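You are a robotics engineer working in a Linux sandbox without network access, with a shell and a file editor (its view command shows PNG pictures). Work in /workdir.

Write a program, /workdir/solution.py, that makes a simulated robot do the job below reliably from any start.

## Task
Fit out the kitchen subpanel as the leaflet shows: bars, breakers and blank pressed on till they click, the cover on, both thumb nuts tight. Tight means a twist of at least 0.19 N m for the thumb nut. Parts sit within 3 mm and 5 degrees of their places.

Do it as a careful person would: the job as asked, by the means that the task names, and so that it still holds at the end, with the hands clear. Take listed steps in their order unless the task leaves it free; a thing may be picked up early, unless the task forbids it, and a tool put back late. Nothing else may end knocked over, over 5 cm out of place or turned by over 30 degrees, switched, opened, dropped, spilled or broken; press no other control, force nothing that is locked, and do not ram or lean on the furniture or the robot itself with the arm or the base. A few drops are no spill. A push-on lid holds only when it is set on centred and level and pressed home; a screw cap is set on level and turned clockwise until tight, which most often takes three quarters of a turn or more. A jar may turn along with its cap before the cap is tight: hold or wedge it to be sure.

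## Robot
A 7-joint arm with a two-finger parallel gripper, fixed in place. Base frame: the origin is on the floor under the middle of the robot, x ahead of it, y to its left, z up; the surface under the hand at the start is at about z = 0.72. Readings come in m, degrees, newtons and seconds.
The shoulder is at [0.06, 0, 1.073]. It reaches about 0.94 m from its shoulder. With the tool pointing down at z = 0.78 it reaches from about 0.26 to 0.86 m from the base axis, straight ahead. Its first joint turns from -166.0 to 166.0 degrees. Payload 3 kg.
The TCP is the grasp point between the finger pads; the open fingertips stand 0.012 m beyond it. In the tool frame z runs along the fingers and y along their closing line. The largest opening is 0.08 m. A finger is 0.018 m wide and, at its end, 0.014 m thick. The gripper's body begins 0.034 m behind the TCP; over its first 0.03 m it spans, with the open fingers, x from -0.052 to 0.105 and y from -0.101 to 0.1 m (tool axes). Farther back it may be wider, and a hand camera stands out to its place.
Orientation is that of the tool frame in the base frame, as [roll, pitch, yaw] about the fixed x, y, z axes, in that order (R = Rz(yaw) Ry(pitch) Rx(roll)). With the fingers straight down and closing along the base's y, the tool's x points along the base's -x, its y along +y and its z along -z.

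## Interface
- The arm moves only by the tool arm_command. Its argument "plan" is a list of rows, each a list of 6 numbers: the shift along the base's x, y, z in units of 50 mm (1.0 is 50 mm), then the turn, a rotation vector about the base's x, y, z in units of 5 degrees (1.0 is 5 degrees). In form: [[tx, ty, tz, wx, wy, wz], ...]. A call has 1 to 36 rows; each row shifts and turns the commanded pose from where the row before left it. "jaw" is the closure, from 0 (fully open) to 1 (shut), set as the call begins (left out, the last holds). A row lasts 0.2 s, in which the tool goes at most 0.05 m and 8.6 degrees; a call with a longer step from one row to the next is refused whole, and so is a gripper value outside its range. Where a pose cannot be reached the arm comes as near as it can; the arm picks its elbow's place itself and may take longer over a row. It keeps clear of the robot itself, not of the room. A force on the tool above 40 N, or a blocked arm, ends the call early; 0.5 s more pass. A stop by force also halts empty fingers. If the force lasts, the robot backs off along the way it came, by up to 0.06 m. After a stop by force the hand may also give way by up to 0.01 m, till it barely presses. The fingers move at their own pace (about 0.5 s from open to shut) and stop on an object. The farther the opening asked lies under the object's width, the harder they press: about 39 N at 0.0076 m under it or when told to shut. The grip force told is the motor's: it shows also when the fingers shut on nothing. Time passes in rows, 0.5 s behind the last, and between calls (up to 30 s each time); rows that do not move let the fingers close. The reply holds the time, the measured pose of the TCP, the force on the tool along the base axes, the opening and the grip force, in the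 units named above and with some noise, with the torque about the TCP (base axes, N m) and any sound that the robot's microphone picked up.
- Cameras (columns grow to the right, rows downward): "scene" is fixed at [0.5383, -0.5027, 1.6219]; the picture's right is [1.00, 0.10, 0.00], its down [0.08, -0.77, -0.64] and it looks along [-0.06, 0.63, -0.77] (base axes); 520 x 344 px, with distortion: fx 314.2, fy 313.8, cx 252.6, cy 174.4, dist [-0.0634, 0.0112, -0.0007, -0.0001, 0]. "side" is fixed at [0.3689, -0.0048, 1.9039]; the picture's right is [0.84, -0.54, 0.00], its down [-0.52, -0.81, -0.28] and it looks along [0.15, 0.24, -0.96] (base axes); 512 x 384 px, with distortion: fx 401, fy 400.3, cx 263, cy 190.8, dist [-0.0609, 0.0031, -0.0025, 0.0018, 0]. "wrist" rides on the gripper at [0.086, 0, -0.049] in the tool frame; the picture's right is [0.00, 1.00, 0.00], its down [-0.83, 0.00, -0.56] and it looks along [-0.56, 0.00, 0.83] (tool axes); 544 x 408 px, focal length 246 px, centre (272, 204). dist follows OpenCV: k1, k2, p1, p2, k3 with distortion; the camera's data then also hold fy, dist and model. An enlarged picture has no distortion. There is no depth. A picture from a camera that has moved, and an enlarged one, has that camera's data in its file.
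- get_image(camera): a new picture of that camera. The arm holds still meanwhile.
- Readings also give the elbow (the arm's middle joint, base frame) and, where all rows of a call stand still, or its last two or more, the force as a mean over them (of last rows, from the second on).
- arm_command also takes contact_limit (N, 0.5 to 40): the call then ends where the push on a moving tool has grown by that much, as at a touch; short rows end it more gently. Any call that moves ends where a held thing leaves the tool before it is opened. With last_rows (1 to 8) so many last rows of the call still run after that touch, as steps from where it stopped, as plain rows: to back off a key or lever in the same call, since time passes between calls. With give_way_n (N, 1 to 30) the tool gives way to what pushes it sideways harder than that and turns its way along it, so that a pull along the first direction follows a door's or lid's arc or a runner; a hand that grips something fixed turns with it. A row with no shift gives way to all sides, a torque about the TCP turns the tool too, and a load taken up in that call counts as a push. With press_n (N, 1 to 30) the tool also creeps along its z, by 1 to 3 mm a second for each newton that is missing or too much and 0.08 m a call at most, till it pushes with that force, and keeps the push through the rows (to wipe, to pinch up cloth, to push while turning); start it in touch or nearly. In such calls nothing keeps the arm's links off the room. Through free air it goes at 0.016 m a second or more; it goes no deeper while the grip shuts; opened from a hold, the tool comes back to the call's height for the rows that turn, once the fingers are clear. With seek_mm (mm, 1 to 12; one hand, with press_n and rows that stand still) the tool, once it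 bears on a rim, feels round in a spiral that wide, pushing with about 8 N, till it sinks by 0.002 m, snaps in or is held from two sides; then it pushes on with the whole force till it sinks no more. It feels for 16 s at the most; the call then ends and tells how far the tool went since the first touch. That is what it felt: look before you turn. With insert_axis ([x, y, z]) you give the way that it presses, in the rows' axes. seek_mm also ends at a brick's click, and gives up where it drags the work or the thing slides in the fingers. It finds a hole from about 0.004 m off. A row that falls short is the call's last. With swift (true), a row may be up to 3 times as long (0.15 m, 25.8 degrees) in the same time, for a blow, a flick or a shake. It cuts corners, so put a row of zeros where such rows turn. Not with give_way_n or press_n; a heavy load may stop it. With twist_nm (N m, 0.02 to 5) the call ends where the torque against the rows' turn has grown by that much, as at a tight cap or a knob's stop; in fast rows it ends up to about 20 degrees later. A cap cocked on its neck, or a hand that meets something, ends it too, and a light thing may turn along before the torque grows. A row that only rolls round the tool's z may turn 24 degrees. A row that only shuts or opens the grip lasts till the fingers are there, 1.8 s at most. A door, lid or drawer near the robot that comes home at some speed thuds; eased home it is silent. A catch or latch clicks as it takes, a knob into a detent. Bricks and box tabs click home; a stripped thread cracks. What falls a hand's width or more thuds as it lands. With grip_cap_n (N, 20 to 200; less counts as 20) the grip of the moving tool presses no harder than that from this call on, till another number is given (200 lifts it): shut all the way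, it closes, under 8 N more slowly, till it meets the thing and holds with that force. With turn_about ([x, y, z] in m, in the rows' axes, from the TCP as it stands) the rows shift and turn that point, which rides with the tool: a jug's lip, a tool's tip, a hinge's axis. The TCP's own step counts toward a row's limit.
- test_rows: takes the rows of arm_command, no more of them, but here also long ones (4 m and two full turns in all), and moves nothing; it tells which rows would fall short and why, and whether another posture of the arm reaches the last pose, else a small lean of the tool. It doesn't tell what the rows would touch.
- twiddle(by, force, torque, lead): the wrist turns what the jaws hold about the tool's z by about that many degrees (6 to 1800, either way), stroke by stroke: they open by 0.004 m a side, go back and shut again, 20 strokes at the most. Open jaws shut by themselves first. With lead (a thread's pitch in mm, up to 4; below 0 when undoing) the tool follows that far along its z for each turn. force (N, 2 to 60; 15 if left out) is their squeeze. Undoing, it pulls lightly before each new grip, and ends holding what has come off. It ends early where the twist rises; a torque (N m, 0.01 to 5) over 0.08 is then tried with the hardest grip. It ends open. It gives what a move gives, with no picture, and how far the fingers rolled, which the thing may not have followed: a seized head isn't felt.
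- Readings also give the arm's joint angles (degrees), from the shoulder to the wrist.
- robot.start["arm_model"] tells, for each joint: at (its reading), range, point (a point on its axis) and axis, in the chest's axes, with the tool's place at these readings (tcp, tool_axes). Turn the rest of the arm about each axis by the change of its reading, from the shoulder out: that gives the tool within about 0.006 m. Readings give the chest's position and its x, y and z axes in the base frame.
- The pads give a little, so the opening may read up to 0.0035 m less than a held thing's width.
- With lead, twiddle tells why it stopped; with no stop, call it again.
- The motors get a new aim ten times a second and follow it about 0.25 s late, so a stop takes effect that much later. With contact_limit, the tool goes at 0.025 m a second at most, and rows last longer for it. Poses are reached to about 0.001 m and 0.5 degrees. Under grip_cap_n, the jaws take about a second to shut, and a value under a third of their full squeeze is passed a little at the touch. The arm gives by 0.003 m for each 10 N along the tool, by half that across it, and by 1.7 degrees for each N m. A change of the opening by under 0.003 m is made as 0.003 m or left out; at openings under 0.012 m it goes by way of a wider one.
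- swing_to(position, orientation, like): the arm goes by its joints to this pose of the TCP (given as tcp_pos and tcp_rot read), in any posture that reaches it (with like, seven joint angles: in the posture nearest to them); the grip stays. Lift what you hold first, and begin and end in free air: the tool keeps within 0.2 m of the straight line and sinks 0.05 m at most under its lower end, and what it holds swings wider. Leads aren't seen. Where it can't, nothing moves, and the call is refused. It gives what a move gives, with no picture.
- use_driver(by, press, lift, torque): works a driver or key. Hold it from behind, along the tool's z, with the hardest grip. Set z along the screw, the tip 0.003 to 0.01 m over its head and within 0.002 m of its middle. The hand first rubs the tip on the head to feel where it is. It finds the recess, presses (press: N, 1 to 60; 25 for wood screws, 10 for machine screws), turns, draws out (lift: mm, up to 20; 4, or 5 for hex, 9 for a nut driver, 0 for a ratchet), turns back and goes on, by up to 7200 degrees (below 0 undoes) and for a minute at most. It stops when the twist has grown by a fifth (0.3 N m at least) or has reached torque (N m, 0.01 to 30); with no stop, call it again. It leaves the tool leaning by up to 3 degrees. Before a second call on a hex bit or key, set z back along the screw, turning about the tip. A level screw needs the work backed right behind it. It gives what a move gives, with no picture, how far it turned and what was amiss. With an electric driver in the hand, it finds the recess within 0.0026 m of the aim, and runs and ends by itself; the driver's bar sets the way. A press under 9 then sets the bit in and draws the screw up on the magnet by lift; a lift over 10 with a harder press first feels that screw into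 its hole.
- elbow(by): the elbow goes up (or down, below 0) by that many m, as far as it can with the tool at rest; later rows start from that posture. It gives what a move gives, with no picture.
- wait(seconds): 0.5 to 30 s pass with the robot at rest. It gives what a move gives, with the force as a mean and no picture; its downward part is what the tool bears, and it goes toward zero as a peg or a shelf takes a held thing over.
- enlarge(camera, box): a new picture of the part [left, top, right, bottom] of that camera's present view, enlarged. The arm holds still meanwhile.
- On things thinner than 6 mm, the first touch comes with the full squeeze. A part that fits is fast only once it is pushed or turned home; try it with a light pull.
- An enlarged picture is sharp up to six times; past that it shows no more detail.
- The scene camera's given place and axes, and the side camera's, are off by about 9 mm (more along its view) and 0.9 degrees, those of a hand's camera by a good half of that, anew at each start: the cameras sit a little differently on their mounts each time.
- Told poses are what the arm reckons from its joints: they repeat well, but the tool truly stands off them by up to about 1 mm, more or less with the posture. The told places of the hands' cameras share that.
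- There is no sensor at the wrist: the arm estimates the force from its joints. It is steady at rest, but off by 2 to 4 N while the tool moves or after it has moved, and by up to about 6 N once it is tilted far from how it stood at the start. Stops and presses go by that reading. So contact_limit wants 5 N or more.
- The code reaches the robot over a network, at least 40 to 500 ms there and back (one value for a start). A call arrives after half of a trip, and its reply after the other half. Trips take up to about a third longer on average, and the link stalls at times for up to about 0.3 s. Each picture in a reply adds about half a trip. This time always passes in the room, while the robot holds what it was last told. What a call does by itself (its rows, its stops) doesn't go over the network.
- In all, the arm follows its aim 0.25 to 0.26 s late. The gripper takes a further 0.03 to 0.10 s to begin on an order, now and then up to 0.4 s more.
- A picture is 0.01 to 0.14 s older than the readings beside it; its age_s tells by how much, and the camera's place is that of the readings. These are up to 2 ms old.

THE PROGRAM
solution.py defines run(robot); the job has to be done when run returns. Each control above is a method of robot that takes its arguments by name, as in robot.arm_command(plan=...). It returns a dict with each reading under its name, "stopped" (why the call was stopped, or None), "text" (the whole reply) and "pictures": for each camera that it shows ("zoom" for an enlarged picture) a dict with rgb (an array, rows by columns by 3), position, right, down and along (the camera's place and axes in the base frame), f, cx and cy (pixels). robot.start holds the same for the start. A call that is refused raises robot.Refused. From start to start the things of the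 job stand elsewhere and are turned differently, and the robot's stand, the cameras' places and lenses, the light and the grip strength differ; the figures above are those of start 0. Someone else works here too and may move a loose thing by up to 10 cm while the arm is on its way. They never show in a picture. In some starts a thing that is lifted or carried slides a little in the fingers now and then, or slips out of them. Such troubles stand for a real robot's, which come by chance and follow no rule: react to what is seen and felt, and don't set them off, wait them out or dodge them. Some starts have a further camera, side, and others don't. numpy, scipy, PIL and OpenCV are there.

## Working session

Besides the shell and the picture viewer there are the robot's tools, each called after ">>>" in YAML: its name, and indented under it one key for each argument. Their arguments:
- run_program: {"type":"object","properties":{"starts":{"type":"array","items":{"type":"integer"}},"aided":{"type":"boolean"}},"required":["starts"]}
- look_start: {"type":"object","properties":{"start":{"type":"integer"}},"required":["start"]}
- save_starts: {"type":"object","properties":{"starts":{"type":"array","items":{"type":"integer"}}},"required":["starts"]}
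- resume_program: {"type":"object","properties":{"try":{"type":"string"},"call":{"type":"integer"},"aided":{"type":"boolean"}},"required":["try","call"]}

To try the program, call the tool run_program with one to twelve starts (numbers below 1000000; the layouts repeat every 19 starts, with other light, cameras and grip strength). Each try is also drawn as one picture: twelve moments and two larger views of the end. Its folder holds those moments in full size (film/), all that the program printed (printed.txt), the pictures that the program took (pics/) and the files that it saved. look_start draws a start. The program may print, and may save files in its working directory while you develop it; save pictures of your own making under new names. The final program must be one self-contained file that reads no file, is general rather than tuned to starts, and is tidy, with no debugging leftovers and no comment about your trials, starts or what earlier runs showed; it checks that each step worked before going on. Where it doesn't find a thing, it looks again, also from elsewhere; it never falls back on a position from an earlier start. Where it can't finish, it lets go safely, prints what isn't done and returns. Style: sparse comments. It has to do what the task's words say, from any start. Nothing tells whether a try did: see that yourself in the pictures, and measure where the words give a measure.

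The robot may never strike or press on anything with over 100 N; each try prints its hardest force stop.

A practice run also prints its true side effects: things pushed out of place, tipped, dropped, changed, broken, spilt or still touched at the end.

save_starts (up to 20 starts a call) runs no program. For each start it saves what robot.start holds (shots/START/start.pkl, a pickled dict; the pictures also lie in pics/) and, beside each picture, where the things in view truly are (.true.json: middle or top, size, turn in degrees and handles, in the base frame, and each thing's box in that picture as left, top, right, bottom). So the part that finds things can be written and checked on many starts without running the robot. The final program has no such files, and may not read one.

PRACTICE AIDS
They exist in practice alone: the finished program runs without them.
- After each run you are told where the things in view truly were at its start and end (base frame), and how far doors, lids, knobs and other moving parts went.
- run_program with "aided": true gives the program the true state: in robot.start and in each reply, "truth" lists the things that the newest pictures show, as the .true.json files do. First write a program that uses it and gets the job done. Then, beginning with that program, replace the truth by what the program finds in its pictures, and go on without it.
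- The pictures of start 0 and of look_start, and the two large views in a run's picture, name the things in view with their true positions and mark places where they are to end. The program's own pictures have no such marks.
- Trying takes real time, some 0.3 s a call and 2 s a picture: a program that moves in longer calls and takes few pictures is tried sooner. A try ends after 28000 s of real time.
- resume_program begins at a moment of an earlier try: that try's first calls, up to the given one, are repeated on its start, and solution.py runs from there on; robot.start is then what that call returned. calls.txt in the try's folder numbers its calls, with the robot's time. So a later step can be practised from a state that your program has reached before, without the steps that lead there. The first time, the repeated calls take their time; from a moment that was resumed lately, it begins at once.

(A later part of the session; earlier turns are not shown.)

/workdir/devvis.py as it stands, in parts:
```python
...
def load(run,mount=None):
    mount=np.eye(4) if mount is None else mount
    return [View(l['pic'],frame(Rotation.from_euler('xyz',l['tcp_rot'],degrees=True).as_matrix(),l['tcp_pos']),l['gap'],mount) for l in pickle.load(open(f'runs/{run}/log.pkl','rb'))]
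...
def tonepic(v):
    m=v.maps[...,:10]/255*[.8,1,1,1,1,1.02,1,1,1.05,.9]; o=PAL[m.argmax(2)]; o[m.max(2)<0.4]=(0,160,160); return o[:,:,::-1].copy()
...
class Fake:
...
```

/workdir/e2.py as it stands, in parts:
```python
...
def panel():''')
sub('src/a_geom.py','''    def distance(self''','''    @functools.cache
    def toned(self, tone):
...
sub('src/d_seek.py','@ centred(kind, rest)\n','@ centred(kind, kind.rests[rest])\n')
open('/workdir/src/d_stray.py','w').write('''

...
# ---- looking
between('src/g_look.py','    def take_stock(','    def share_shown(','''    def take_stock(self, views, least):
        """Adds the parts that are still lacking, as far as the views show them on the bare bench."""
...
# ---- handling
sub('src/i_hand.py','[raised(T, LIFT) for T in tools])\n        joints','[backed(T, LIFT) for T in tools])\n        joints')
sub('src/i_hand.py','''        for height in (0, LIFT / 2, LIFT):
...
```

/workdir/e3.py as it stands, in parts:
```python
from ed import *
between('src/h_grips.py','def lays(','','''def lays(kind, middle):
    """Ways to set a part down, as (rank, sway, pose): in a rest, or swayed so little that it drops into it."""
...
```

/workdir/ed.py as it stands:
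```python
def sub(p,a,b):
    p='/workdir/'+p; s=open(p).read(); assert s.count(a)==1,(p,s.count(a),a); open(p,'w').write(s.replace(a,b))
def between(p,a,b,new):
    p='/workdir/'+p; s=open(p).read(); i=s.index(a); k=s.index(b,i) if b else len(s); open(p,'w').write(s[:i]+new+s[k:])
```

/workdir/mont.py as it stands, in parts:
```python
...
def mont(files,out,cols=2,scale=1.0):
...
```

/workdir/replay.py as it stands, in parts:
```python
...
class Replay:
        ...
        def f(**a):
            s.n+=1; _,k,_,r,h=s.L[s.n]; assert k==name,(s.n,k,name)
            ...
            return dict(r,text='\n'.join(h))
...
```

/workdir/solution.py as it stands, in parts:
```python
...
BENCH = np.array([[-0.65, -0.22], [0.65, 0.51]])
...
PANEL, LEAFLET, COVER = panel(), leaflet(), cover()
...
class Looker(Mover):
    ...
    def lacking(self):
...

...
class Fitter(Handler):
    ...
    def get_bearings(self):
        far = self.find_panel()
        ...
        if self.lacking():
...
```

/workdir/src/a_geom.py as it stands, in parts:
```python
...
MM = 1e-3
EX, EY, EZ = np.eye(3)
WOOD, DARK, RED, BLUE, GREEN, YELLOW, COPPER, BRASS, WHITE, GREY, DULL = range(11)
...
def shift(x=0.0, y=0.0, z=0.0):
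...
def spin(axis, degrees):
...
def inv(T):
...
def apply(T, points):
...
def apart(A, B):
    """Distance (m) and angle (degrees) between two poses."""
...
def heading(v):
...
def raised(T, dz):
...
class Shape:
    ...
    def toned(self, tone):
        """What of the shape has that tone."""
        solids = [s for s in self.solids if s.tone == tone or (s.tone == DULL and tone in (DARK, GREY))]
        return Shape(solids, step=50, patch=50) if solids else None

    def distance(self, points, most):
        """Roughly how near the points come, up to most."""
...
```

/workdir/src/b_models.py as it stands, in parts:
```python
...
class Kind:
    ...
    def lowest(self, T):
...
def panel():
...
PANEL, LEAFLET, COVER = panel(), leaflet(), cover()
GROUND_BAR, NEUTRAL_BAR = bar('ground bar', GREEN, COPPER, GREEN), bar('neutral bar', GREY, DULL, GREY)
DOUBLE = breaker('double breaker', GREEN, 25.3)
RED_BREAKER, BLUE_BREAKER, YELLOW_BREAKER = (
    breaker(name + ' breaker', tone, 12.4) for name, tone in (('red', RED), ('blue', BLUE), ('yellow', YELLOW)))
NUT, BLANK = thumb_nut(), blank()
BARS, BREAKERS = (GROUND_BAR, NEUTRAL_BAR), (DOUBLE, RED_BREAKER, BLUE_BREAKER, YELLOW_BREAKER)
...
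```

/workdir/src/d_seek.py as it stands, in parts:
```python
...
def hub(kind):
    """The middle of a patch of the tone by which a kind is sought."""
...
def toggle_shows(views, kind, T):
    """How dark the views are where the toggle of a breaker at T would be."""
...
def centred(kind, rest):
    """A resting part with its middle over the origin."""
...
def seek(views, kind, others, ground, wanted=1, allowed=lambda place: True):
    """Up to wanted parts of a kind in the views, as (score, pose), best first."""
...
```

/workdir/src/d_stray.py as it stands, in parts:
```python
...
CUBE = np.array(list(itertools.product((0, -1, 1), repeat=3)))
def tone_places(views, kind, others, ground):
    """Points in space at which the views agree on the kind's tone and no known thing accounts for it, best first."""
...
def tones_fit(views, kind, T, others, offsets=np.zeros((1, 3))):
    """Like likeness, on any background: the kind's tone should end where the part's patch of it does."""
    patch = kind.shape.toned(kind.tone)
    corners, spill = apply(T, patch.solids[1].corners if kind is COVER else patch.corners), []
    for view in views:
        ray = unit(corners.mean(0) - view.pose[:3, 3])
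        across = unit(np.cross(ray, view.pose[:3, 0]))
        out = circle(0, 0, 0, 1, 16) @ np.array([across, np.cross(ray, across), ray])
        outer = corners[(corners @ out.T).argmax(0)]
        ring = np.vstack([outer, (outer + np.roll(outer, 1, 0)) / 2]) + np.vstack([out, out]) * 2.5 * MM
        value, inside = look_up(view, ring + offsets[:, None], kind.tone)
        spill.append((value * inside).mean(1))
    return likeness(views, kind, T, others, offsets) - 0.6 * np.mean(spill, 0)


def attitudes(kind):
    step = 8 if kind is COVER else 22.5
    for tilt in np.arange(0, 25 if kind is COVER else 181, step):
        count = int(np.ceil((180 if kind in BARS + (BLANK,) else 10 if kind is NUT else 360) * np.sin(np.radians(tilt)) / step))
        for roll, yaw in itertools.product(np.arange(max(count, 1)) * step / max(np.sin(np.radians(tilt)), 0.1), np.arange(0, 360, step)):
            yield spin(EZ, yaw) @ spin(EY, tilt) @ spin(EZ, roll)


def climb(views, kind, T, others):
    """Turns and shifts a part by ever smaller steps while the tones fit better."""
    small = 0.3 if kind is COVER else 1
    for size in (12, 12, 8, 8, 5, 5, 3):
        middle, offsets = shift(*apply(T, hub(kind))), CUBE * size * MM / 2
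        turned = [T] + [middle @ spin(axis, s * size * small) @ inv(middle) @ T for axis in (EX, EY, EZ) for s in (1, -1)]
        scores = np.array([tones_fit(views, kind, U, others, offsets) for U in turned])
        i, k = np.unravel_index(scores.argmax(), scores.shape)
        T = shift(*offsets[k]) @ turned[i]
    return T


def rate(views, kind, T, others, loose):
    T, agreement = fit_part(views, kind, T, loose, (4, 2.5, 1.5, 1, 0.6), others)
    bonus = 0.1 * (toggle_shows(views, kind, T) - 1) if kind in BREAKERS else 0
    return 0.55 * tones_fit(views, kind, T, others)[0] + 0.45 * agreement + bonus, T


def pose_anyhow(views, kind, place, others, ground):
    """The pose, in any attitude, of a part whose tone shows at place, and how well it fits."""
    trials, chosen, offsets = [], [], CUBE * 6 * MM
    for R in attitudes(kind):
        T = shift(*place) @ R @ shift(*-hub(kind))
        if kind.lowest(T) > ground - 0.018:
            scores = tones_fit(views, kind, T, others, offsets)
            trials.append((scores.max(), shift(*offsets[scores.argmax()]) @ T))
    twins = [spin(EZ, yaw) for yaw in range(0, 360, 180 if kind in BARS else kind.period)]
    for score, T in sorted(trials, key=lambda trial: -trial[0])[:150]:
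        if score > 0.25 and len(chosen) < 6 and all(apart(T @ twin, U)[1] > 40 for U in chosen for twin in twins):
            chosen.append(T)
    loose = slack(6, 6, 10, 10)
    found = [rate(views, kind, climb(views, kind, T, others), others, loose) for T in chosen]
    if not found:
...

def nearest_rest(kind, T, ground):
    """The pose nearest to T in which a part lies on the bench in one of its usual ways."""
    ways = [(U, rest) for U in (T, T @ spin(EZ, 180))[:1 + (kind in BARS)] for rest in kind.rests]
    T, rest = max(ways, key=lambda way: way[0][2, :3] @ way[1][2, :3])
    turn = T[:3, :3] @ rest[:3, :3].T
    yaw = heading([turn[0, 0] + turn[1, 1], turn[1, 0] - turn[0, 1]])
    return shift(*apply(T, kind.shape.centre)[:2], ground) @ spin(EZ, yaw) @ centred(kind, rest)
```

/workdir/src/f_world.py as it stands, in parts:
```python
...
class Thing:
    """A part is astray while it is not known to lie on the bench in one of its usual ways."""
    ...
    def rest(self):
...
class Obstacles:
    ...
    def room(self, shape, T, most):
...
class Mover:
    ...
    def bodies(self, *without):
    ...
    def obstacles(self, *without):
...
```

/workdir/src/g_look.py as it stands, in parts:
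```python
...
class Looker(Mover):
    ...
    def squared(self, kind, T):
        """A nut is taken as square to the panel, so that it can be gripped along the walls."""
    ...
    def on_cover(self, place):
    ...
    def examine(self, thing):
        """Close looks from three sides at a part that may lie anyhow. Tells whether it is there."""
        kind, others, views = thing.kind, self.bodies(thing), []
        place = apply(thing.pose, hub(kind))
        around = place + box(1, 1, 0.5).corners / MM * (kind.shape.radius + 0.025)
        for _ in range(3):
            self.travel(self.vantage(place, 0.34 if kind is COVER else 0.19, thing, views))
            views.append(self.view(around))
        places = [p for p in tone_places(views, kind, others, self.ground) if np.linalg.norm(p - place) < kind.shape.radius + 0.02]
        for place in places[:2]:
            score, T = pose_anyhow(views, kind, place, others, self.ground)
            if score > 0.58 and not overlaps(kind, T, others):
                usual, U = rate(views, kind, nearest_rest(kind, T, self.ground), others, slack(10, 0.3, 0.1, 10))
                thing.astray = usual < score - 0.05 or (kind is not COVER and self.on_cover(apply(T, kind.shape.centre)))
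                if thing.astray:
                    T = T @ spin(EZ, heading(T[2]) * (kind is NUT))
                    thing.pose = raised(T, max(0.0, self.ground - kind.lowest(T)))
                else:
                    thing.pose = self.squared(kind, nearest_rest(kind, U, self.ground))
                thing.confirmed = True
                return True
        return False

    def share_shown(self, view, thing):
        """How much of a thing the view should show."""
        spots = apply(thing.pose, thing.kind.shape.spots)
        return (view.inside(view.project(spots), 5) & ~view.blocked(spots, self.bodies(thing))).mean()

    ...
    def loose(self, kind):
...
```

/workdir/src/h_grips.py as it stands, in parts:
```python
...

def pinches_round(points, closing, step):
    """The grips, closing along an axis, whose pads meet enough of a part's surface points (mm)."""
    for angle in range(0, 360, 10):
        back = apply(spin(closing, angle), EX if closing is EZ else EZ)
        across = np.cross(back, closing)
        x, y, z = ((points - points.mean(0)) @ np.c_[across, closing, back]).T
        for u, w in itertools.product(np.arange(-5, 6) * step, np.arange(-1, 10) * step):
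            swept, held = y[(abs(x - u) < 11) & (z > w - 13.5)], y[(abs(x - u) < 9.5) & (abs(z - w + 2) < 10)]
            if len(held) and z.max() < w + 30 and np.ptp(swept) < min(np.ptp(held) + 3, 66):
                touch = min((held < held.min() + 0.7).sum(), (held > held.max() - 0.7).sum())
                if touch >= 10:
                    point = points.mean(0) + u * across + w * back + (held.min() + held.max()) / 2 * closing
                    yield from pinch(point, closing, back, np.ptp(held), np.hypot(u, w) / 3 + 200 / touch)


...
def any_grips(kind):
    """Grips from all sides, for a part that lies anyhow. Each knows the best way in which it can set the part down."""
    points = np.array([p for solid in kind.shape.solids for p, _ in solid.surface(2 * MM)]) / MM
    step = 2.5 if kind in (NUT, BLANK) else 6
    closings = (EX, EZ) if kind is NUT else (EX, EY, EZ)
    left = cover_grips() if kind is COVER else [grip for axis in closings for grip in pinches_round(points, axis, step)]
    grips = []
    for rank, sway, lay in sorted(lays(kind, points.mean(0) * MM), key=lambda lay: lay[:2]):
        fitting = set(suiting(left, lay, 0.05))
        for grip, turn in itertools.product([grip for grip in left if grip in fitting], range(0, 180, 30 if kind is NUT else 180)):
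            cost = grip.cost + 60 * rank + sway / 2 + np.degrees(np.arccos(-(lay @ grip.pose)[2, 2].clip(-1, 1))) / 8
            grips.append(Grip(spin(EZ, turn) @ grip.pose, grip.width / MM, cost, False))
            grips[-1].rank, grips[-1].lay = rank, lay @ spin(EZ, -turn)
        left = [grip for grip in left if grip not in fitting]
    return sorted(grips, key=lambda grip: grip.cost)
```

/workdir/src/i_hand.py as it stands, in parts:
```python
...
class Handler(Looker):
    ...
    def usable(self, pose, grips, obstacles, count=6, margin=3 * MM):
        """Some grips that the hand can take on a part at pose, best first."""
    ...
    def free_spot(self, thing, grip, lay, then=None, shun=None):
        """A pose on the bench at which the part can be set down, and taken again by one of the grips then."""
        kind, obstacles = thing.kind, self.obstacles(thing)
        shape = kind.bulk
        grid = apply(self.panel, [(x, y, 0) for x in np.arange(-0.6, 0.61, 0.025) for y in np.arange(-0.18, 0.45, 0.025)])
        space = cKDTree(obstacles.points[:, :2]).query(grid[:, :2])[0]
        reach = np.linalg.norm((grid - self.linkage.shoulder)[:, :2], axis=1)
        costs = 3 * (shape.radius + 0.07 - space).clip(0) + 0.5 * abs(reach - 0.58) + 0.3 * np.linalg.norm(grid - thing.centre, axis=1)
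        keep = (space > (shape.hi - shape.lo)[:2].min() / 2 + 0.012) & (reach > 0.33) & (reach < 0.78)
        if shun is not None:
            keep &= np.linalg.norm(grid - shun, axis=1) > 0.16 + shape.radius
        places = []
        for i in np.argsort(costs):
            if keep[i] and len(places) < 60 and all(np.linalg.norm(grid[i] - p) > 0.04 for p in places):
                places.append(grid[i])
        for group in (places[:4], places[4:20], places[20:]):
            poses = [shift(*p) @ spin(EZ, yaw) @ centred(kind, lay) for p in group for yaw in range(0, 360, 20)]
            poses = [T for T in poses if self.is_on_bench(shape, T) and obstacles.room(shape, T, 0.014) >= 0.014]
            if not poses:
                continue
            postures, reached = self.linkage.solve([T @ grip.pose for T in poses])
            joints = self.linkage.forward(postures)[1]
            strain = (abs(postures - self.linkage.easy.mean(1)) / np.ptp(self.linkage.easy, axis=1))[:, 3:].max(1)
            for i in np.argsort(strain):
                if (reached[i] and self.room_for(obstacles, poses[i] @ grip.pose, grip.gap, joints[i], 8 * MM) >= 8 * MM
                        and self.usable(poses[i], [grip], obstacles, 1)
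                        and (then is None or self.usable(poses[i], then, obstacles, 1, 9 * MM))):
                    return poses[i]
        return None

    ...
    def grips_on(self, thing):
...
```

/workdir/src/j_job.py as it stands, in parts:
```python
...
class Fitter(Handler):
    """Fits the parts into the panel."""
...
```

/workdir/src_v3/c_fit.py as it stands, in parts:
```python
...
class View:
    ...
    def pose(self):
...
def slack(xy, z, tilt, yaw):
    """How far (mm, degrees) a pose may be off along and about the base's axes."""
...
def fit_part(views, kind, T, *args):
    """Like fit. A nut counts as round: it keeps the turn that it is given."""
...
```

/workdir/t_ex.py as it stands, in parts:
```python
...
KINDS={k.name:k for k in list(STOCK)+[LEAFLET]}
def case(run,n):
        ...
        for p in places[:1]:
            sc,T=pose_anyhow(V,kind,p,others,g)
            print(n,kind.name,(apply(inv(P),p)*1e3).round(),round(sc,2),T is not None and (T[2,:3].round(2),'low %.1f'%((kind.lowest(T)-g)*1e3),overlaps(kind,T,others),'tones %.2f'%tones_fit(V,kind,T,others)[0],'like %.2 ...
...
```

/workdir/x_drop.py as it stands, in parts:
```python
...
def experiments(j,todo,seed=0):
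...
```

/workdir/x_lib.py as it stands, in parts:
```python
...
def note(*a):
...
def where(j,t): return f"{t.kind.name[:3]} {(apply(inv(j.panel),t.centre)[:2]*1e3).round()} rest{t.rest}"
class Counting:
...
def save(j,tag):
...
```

View /workdir/v/a.png

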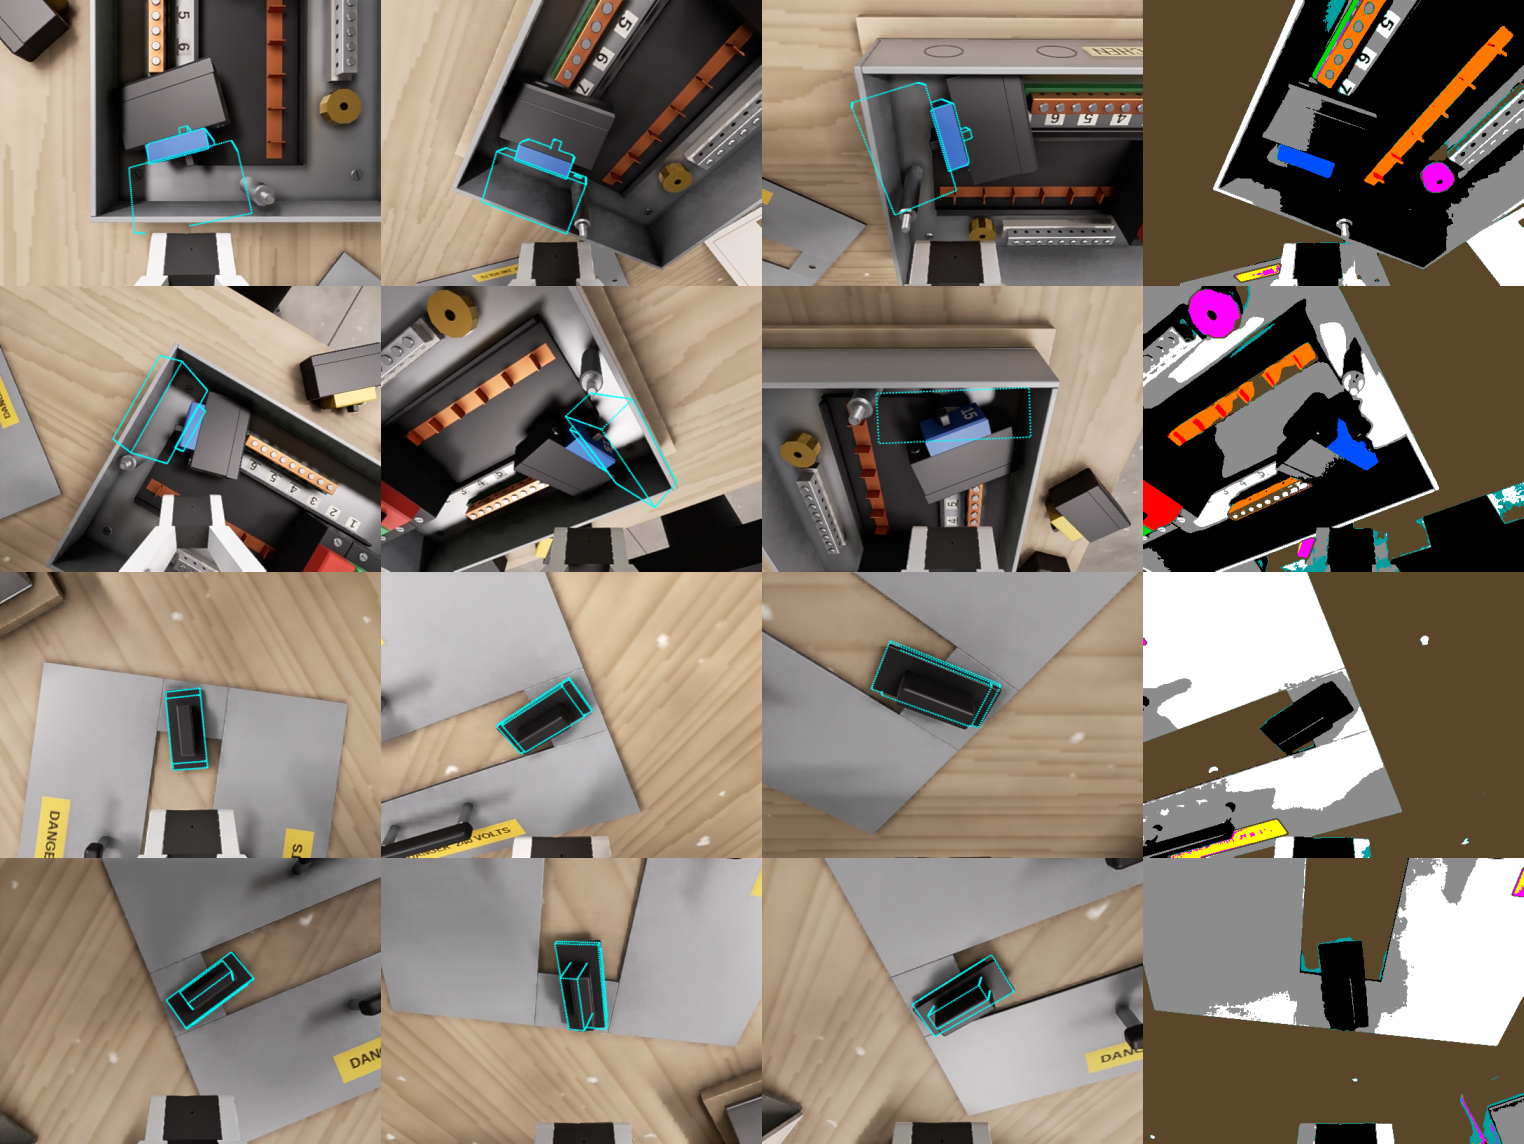

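```bash
cd /workdir && cat > e4.py <<'EOF'
from ed import *
sub('src/a_geom.py','''        """What of the shape has that tone."""
        solids = [s for s in self.solids if s.tone == tone or (s.tone == DULL and tone in (DARK, GREY))]''','''        """What of the shape may show that tone; anything can be printed on white."""
        solids = [s for s in self.solids if s.tone in (tone, WHITE) or (s.tone == DULL and tone in (DARK, GREY))]''')
sub('src/d_stray.py','np.vstack([out, out]) * 2.5 * MM','np.vstack([out, out]) * 2 * MM')
between('src/d_stray.py','def attitudes(','def nearest_rest(','''def attitudes(kind):
    step = 8 if kind is COVER else 22.5
    for tilt in np.arange(0, 25 if kind is COVER else 181, step):
        rolls = np.linspace(0, 360, 4 * max(1, round(90 * np.sin(np.radians(tilt)) / step)), endpoint=False)
        rolls = rolls[rolls < (180 if kind in BARS + (BLANK,) else 360)] if 0 < tilt < 180 and kind is not NUT else [0]
        for roll, yaw in itertools.product(rolls, np.arange(0, 360, step)):
            yield spin(EZ, yaw) @ spin(EY, tilt) @ spin(EZ, roll)


def lookalikes(kind, T):
    """Other poses in which the patch of the kind's tone would look much the same."""
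    if kind in BARS:
        return [T @ shift(x=d * MM) for d in (-22, -11, 11, 22)]
    if kind is COVER:
        return [T @ shift(y=0.176) @ spin(EZ, 180)]
    patch = kind.shape.toned(kind.tone)
    middle = shift(*patch.solids[0].corners.mean(0) if kind is NUT else patch.centre)
    turns = [spin(EZ, yaw) @ spin(EX, a) for yaw in range(0, min(kind.period, 360), 90 if kind is DOUBLE else 180) for a in (0, 180)]
    return [T @ middle @ turn @ inv(middle) for turn in turns[1:]]


class Stray:
    """Works out the pose of a part that may lie in any attitude, on anything, from close views."""

    def __init__(self, views, kind, others, ground):
        self.views, self.kind, self.others, self.ground = views, kind, others, ground
        self.points = np.vstack([apply(T, shape.cloud) for shape, T in others])

    def sunk(self, T):
        """How deep the part would be in the bench or in something else."""
        kind = self.kind
        return max(0.0, self.ground - kind.lowest(T), -kind.bulk.distance(apply(inv(T), self.points), 0.0))

    def climb(self, T):
        """Turns and shifts the part by ever smaller steps while the tones fit better."""
        for size in (12, 12, 8, 8, 5, 3):
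            middle, offsets = shift(*apply(T, hub(self.kind))), CUBE * size * MM / 2
            angle = size * (0.3 if self.kind is COVER else 1)
            turned = [T] + [middle @ spin(axis, a) @ inv(middle) @ T for axis in (EX, EY, EZ) for a in (angle, -angle)]
            scores = np.array([tones_fit(self.views, self.kind, U, self.others, offsets) for U in turned])
            scores -= [10 * (self.ground - self.kind.lowest(U) - offsets[:, 2]).clip(0) for U in turned]
            i, k = np.unravel_index(scores.argmax(), scores.shape)
            T = shift(*offsets[k]) @ turned[i]
        return T

    def rate(self, T, loose=slack(6, 6, 10, 10)):
        """Fits the edges; gives how well the part then fits, and its pose."""
        views, kind = self.views, self.kind
        T, agreement = fit_part(views, kind, T, loose, (6, 4, 2.5, 1.5, 1, 0.6), self.others)
        score = 0.4 * tones_fit(views, kind, T, self.others)[0] + 0.6 * agreement - 25 * max(0.0, self.sunk(T) - 2.5 * MM)
        return score + (0.1 * (toggle_shows(views, kind, T) - 1) if kind in BREAKERS else 0), T

    def best(self, place):
        kind, trials, chosen, offsets = self.kind, [], [], CUBE * 6 * MM
        for R in attitudes(kind):
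            T = shift(*place) @ R @ shift(*-hub(kind))
            if self.sunk(T) < 0.018:
                scores = tones_fit(self.views, kind, T, self.others, offsets)
                T = shift(*offsets[scores.argmax()]) @ T
                level = max(R[2] @ rest[2] * [1, 1, 1, 0] @ np.ones(4) if False else R[2, :3] @ rest[2, :3] for rest in kind.rests + kind.odd_rests) > 0.98
                trials.append((scores.max() + 0.1 * level - 10 * self.sunk(T), T))
        twins = [spin(EZ, yaw) for yaw in range(0, 360, 180 if kind in BARS else kind.period)]
        for score, T in sorted(trials, key=lambda trial: -trial[0])[:200]:
            if score > 0.2 and len(chosen) < 10 and all(apart(T @ twin, U)[1] > 35 for U in chosen for twin in twins):
                chosen.append(T)
        found = sorted((self.rate(self.climb(T)) for T in chosen), key=lambda f: -f[0])
        found += [self.rate(U) for _, T in found[:3] for U in lookalikes(kind, T)]
        return max(found, key=lambda f: f[0], default=(0, None))


''')
sub('src/d_stray.py',"R[2] @ rest[2] * [1, 1, 1, 0] @ np.ones(4) if False else ","")
between('src/g_look.py','        for place in places[:2]:','    def share_shown(','''        stray = Stray(views, kind, others, self.ground)
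        for place in places[:2]:
            score, T = stray.best(place)
            if score > 0.55:
                U = nearest_rest(kind, T, self.ground)
                usual = (apart(T, U)[1] < 4 and abs(kind.lowest(T) - self.ground) < 3 * MM
                         or stray.rate(U, slack(10, 1, 0.1, 10))[0] > score - 0.03 and apart(T, U)[0] < 4 * MM)
                thing.astray = not usual or (kind is not COVER and self.on_cover(apply(T, kind.shape.centre)))
                if thing.astray:
                    T = T @ spin(EZ, heading(T[2]) * (kind is NUT))
                    thing.pose = raised(T, max(0.0, self.ground - kind.lowest(T)))
                else:
                    thing.pose = self.squared(kind, U)
                thing.confirmed = True
                return True
        return False

''')
sub('t_ex.py','sc,T=pose_anyhow(V,kind,p,others,g)','sc,T=Stray(V,kind,others,g).best(p)')
EOF
python3 e4.py; python3 t_ex.py 029_start2:526,554,1024,1058
```

```text
526 blue breaker [110. -67.  47.] 0.54 (array([ 0.97, -0.25, -0.02]), 'low 15.9', False, 'tones 0.76', 'like 0.76') 11
554 blue breaker [106. -39.  43.] 0.25 (array([-0.95,  0.04, -0.31]), 'low 21.0', False, 'tones 0.48', 'like 0.52') 11
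1024 blank [277. 158.  19.] 0.85 (array([-0., -0.,  1.]), 'low 1.6', False, 'tones 0.96', 'like 0.97') 6
1058 blank [302. 147.  16.] 0.78 (array([-0.04, -0.01,  1.  ]), 'low 1.0', False, 'tones 0.79', 'like 0.85') 6
```

View /workdir/v/a.png

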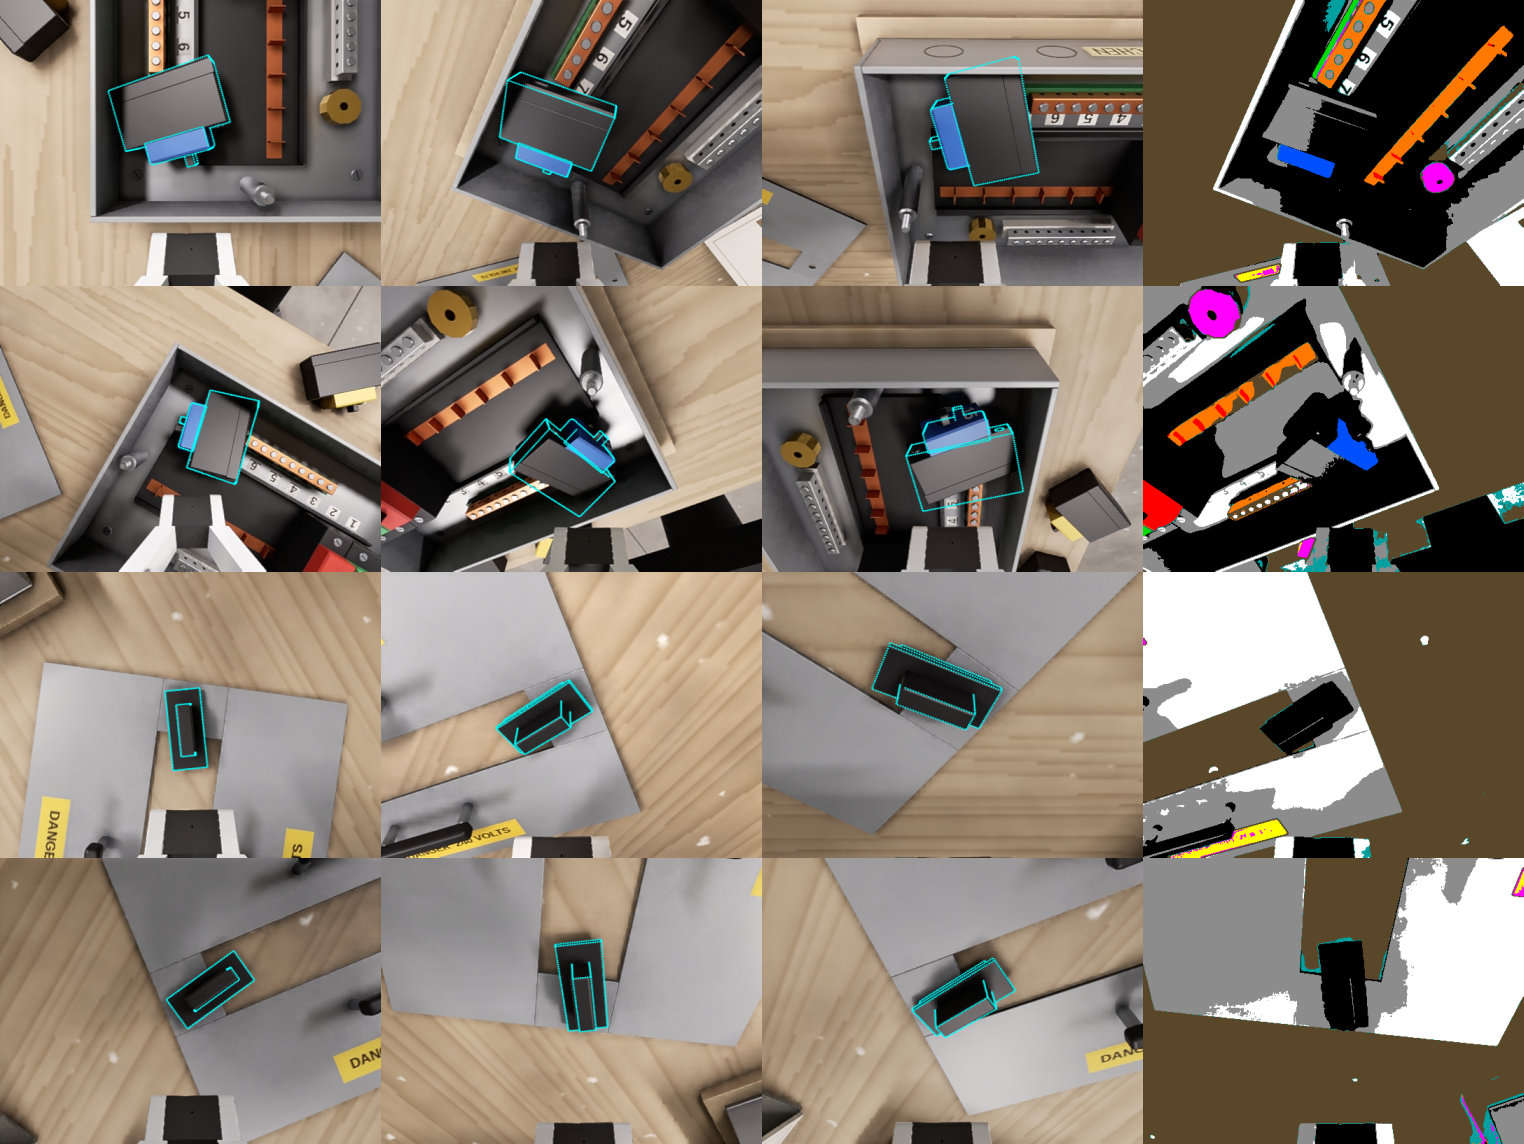

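```bash
cd /workdir && cat > e5.py <<'EOF'
from ed import *
sub('src/d_stray.py','''    def climb(self, T):''','''    def nudged(self, T, angle):
        middle, angle = shift(*apply(T, hub(self.kind))), angle * (0.3 if self.kind is COVER else 1)
        return [middle @ spin(axis, a) @ inv(middle) @ T for axis in (EX, EY, EZ) for a in (angle, -angle)]

    def climb(self, T):''')
sub('src/d_stray.py','''            middle, offsets = shift(*apply(T, hub(self.kind))), CUBE * size * MM / 2
            angle = size * (0.3 if self.kind is COVER else 1)
            turned = [T] + [middle @ spin(axis, a) @ inv(middle) @ T for axis in (EX, EY, EZ) for a in (angle, -angle)]
''','''            turned, offsets = [T] + self.nudged(T, size), CUBE * size * MM / 2
''')
sub('src/d_stray.py','''        return max(found, key=lambda f: f[0], default=(0, None))
''','''        for angle in (20, 12, 20, 8):
            score, T = max(found, key=lambda f: f[0], default=(0, None))
            if 0.1 < score < 0.8:
                guesses = self.nudged(T, angle) + [T @ spin(EZ, 180)] + [shift(*d * angle * MM / 3) @ T for d in CUBE[[1, 2, 3, 6, 9, 18]]]
                found += [self.rate(U) for U in guesses]
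        return max(found, key=lambda f: f[0], default=(0, None))
''')
sub('src/g_look.py','if score > 0.55:\n                U = near','if score > (0.6 if kind.tone in (DARK, GREY) else 0.45):\n                U = near')
EOF
python3 e5.py; python3 t_ex.py 029_start2:526,554,624,708,1052,679 ; cat > t_m.py <<'EOF'
exec(open('t_ex.py').read().split("if __name__")[0])
import shutil
V,kind,place,others,P=case('029_start2',888); 
EOF
cp runs/029_start2/ex_914.pkl runs/029_start2/ex_888.pkl; cat >> t_m.py <<'EOF'
V=V[1:]; D=pickle.load(open('runs/029_start2/ex_888.pkl','rb')); print([(k,(apply(inv(P),T[:3,3])*1e3).round()) for k,T,f in D['things']])
print([(round(s,2),(apply(inv(P),T[:3,3])*1e3).round()) for s,T in seek(V,BLANK,others,P[2,3],2)])
print([(apply(inv(P),p)*1e3).round() for p in tone_places(V,BLANK,others,P[2,3])])
mont([bgr(v) for v in V]+[tonepic(v) for v in V],'v/b.png',4,0.7)
EOF
python3 t_m.py
```

```text
526 blue breaker [110. -67.  47.] 0.58 (array([ 0.97, -0.25,  0.06]), 'low 13.3', False, 'tones 0.76', 'like 0.76') 16
554 blue breaker [106. -39.  43.] 0.46 (array([ 0.97, -0.24,  0.06]), 'low 13.4', False, 'tones 0.46', 'like 0.46') 15
624 blue breaker [105. -38.  42.] 0.46 (array([ 0.97, -0.23,  0.07]), 'low 13.1', False, 'tones 0.48', 'like 0.48') 14
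708 blue breaker [109. -65.  46.] 0.58 (array([ 0.97, -0.23,  0.06]), 'low 13.1', False, 'tones 0.73', 'like 0.73') 16
1052 blue breaker [106. -38.  42.] 0.28 (array([ 0.01, -0.02, -1.  ]), 'low 31.8', False, 'tones 0.59', 'like 0.62') 14
679 blue breaker [335. 161.  24.] 0.73 (array([ 1.  ,  0.01, -0.01]), 'low 0.1', False, 'tones 0.93', 'like 0.95') 12
[('leaflet', array([-68., 226.,   0.])), ('cover', array([388.,  79.,  -0.])), ('double breaker', array([-90.,   0.,  20.])), ('red breaker', array([-52.,  -0.,  20.])), ('red breaker', array([-139., -141.,   12.])), ('yellow breaker', array([-382., -185.,   12.])), ('yellow breaker', array([   6., -209.,   11.])), ('ground bar', array([  0., -72.,  14.])), ('thumb nut', array([-276.,   94.,    0.])), ('neutral bar', array([ 0., 72., 14.])), ('thumb nut', array([76., 71., 14.])), ('blue breaker', array([600., -55.,  -0.])), ('blank', array([-370.,   -8.,   -0.]))]
[(np.float64(0.65), array([-383., -491.,   -0.])), (np.float64(0.61), array([-289., -420.,   -0.]))]
[array([-220., -184.,   65.]), array([-160., -186.,   65.]), array([-349., -371.,   50.]), array([-491., -327.,   63.]), array([-434., -499.,   65.]), array([-427., -355.,   57.]), array([-578., -478.,   74.]), array([-379., -305.,   24.]), array([-293., -144.,  117.]), array([-333., -308.,   19.])]
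```

View /workdir/v/b.png

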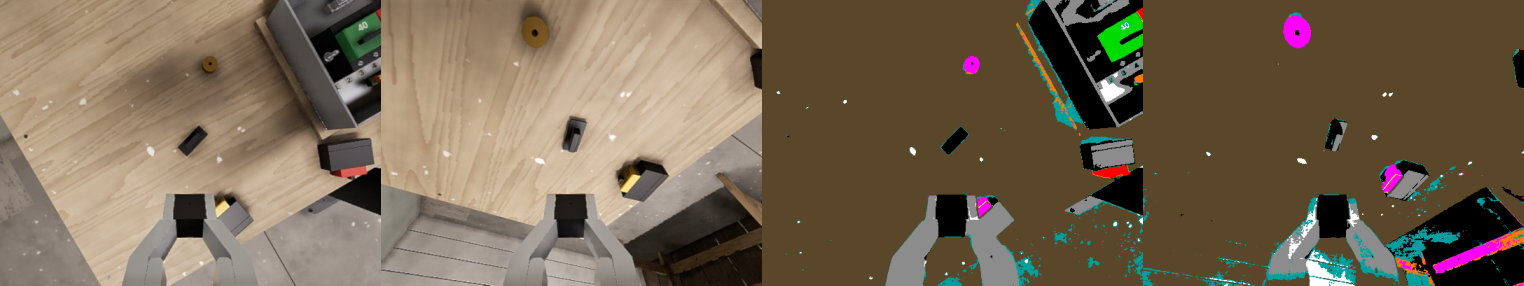

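```bash
cd /workdir && cat > t_in.py <<'EOF'
exec(open('/workdir/t_ex.py').read().split("if __name__")[0])
rng=np.random.default_rng(0)
def world(s,nfit):
    L=pickle.load(open(f'runs/028_start{s}/ck_{nfit}.pkl','rb')); j=Fitter(Fake(s)); j.panel=L['panel']; j.things=[]
    for n,T,f in L['things']: j.things.append(Thing(KINDS[n],T)); j.things[-1].fitted=f
    return j
for kind,nfit,rests in ((NUT,9,[0,1,2]),(NUT,10,[0,1,2]),(BLANK,10,[0,1]),(BLUE_BREAKER,4,[0,1,3]),(BLUE_BREAKER,8,[1,2]),(GROUND_BAR,0,[0,1]),(DOUBLE,2,[0,1])):
    res=[]; t0=time.time()
    for i in range(12):
        j=world([2,4,5,6][i%4],nfit); t=j.loose(kind)[0]; t.astray=True; ob=j.obstacles(t); R=(kind.rests+kind.odd_rests)[rests[i%len(rests)]]
        for _ in range(200):
            xy=rng.uniform(-1,1,2)*[.14,.095]; T=j.panel@shift(*xy,.14)@spin(EZ,rng.uniform(0,360))@centred(kind,R)
            def free(T): return ob.room(kind.bulk,T,.002)>0 and all(sh.distance(apply(inv(U)@T,kind.shape.cloud),.002)>0 for sh,U in j.bodies(t))
            while free(raised(T,-.001)): T=raised(T,-.001)
            low=kind.lowest(T)-j.ground
            if low<(.072 if nfit==10 else .024): break
        t.pose=T; G=j.grips_on(t)
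        u=j.usable(T,G,ob,1,1.5*MM); res.append(f"{(xy*1e3).round().astype(int)}{'Y' if u else '-'}")
    print(kind.name,nfit,sum(r[-1]=='Y' for r in res),' '.join(res),round(time.time()-t0))
EOF
python3 t_in.py; python3 - <<'EOF'
import sys; sys.path.insert(0,'/workdir')
from ed import *
sub('src/h_grips.py','''            grips[-1].rank, grips[-1].lay = rank, lay @ spin(EZ, -turn)
''','''            grips[-1].rank, grips[-1].lay, grips[-1].gap = rank, lay @ spin(EZ, -turn), grip.width + 7 * MM
''')
EOF
python3 t_in.py
```

```text
thumb nut 9 1 [-135   60]- [122  60]- [100 -89]- [-91  69]- [135  35]- [109 -52]- [-116   63]- [-73  72]- [ 83 -51]- [-84  84]- [-17  86]Y [121 -73]- 44
thumb nut 10 12 [120  89]Y [102  91]Y [-98  90]Y [85 80]Y [-129   44]Y [-132   42]Y [-121   65]Y [109 -52]Y [129 -25]Y [-26  78]Y [-137  -26]Y [124 -71]Y 18
blank 10 12 [-3 91]Y [139 -35]Y [106  59]Y [128  81]Y [ 20 -94]Y [ 63 -78]Y [74 79]Y [-119  -82]Y [-89  88]Y [138  53]Y [68 67]Y [ 20 -77]Y 11
blue breaker 4 12 [111  16]Y [59 13]Y [ 71 -12]Y [ 55 -33]Y [81 11]Y [61 28]Y [112 -30]Y [90 16]Y [  6 -14]Y [99 61]Y [94 49]Y [116  61]Y 6
blue breaker 8 11 [-134   12]Y [121  68]Y [ 14 -78]Y [101  71]- [14 16]Y [ 11 -39]Y [-47  53]Y [-42 -59]Y [ 43 -84]Y [108 -31]Y [109  16]Y [-109   42]Y 56
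ground bar 0 7 [93 34]Y [37 46]- [53 87]- [-104   37]- [ 22 -47]Y [-30   6]Y [ 24 -39]Y [-95  10]Y [ 84 -40]Y [-36 -74]- [-3  5]Y [ 80 -24]- 4
double breaker 2 12 [-97 -16]Y [87 48]Y [20 22]Y [78 -5]Y [-88 -19]Y [ 86 -11]Y [-74  28]Y [ 88 -15]Y [20 -2]Y [52 -6]Y [-92  45]Y [ 95 -44]Y 7
thumb nut 9 1 [-135   60]- [122  60]- [100 -89]- [-91  69]- [135  35]- [109 -52]- [-116   63]- [-73  72]- [ 83 -51]- [-84  84]- [-17  86]Y [121 -73]- 45
thumb nut 10 12 [120  89]Y [102  91]Y [-98  90]Y [85 80]Y [-129   44]Y [-132   42]Y [-121   65]Y [109 -52]Y [129 -25]Y [-26  78]Y [-137  -26]Y [124 -71]Y 18
blank 10 12 [-3 91]Y [139 -35]Y [106  59]Y [128  81]Y [ 20 -94]Y [ 63 -78]Y [74 79]Y [-119  -82]Y [-89  88]Y [138  53]Y [68 67]Y [ 20 -77]Y 11
blue breaker 4 12 [111  16]Y [59 13]Y [ 71 -12]Y [ 55 -33]Y [81 11]Y [61 28]Y [112 -30]Y [90 16]Y [  6 -14]Y [99 61]Y [94 49]Y [116  61]Y 6
blue breaker 8 11 [-134   12]Y [121  68]Y [ 14 -78]Y [101  71]- [14 16]Y [ 11 -39]Y [-47  53]Y [-42 -59]Y [ 43 -84]Y [108 -31]Y [109  16]Y [-109   42]Y 58
ground bar 0 7 [93 34]Y [37 46]- [53 87]- [-104   37]- [ 22 -47]Y [-30   6]Y [ 24 -39]Y [-95  10]Y [ 84 -40]Y [-36 -74]- [-3  5]Y [ 80 -24]- 4
double breaker 2 12 [-97 -16]Y [87 48]Y [20 22]Y [78 -5]Y [-88 -19]Y [ 86 -11]Y [-74  28]Y [ 88 -15]Y [20 -2]Y [52 -6]Y [-92  45]Y [ 95 -44]Y 7
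```

```bash
cd /workdir && cat > e6.py <<'EOF'
from ed import *
sub('src/h_grips.py','grip.width + 7 * MM\n        left','grip.width + 10 * MM\n        left')
sub('src/h_grips.py','def pinches_round(points, closing, step):','def pinches_round(points, closing, steps):')
sub('src/h_grips.py','np.arange(-5, 6) * step, np.arange(-1, 10) * step','np.arange(-5, 6) * steps[0], np.arange(-1, 11) * steps[1]')
sub('src/h_grips.py','step = 2.5 if kind in (NUT, BLANK) else 6','steps = (6, 5) if kind in BREAKERS else (8, 2) if kind in BARS else (2.5, 2)')
sub('src/h_grips.py','pinches_round(points, axis, step)','pinches_round(points, axis, steps)')
between('src/i_hand.py','        grid = apply(self.panel, [(x, y, 0) for x in np.arange(-0.6, 0.61','        keep = (space','''        local = np.array([(x, y, 0) for x in np.arange(-0.6, 0.61, 0.025) for y in np.arange(-0.18, 0.45, 0.025)])
        grid = apply(self.panel, local)
        space = cKDTree(obstacles.points[:, :2]).query(grid[:, :2])[0]
        reach = np.linalg.norm((grid - self.linkage.shoulder)[:, :2], axis=1)
        edge = np.minimum(local[:, :2] - BENCH[0], BENCH[1] - local[:, :2]).min(1)
        way = np.linspace(apply(inv(self.panel), thing.centre), local, 20)
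        over_panel = (abs(way[..., :2]) < PANEL.shape.hi[:2]).all(2).mean(0)
        costs = 3 * (shape.radius + 0.07 - space).clip(0) + 0.5 * abs(reach - 0.58) + 1.5 * (0.14 - edge).clip(0)
        costs += 0.3 * np.linalg.norm(grid - thing.centre, axis=1) + 0.5 * np.sqrt(over_panel)
''')
EOF
python3 e6.py; python3 t_in.py | cut -c1-30; python3 t_any.py | grep -A4 '^blank\|^thumb'
cat > x_e1.py <<'EOF'

def run(robot):
    j=Fitter(Counting(robot)); j.get_bearings(); s=int(robot.start['tcp_pos'][0]*1e4)
    rng=np.random.default_rng(s); todo=[]
    for name,n,h in (('thumb nut',3,.08),('blank',3,.08),('ground bar',2,.09),('red breaker',2,.13)):
        todo+=[(name,'bench',h,rng.uniform(50,85),rng.uniform(-20,20)) for _ in range(n)]
    experiments(j,todo,s)
EOF
./build.sh x_lib.py x_trace.py x_drop.py x_e1.py; python3 - <<'EOF'
import sys; sys.path.insert(0,'/workdir')
from ed import *
s=open('/workdir/solution.py').read().replace("j.get_bearings(); s=","j.get_bearings(); note('stock',[where(j,t) for t in j.things],'lacking',[k.name for k in j.lacking()]); save(j,'0'); s=")
open('/workdir/solution.py','w').write(s)
EOF
```

```text
thumb nut 9 1 [-135   60]- [12
thumb nut 10 12 [120  89]Y [10
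blank 10 12 [-3 91]Y [139 -35]
blue breaker 4 12 [111  16]Y [
blue breaker 8 11 [-134   12]Y
ground bar 0 7 [93 34]Y [37 46
double breaker 2 12 [-97 -16]Y
thumb nut 25764 Counter({1: 11016, 0: 8784, 2: 5964}) 2.8
  rest 0 [(0, 2700)] best: w 26 cost 10 tilt 0 -> 0 sway 0
  rest 1 [(0, 166), (1, 2333)] best: w 26 cost 25 tilt 30 -> 45 sway 15
  rest 2 [(1, 54), (2, 858)] best: w 26 cost 29 tilt 30 -> 45 sway 15
blank 10220 Counter({0: 3882, 3: 3594, 1: 1405, 2: 1339}) 4.3
  rest 0 [(0, 890)] best: w 9 cost 8 tilt 0 -> 0 sway 0
  rest 1 [(0, 1), (1, 116)] best: w 33 cost 44 tilt 24 -> 55 sway 35
  rest 2 [(0, 1), (2, 116)] best: w 33 cost 41 tilt 24 -> 55 sway 35
  rest 3 [(1, 135), (2, 69), (3, 1650)] best: w 55 cost 25 tilt 40 -> 21 sway 5
2289 solution.py
```

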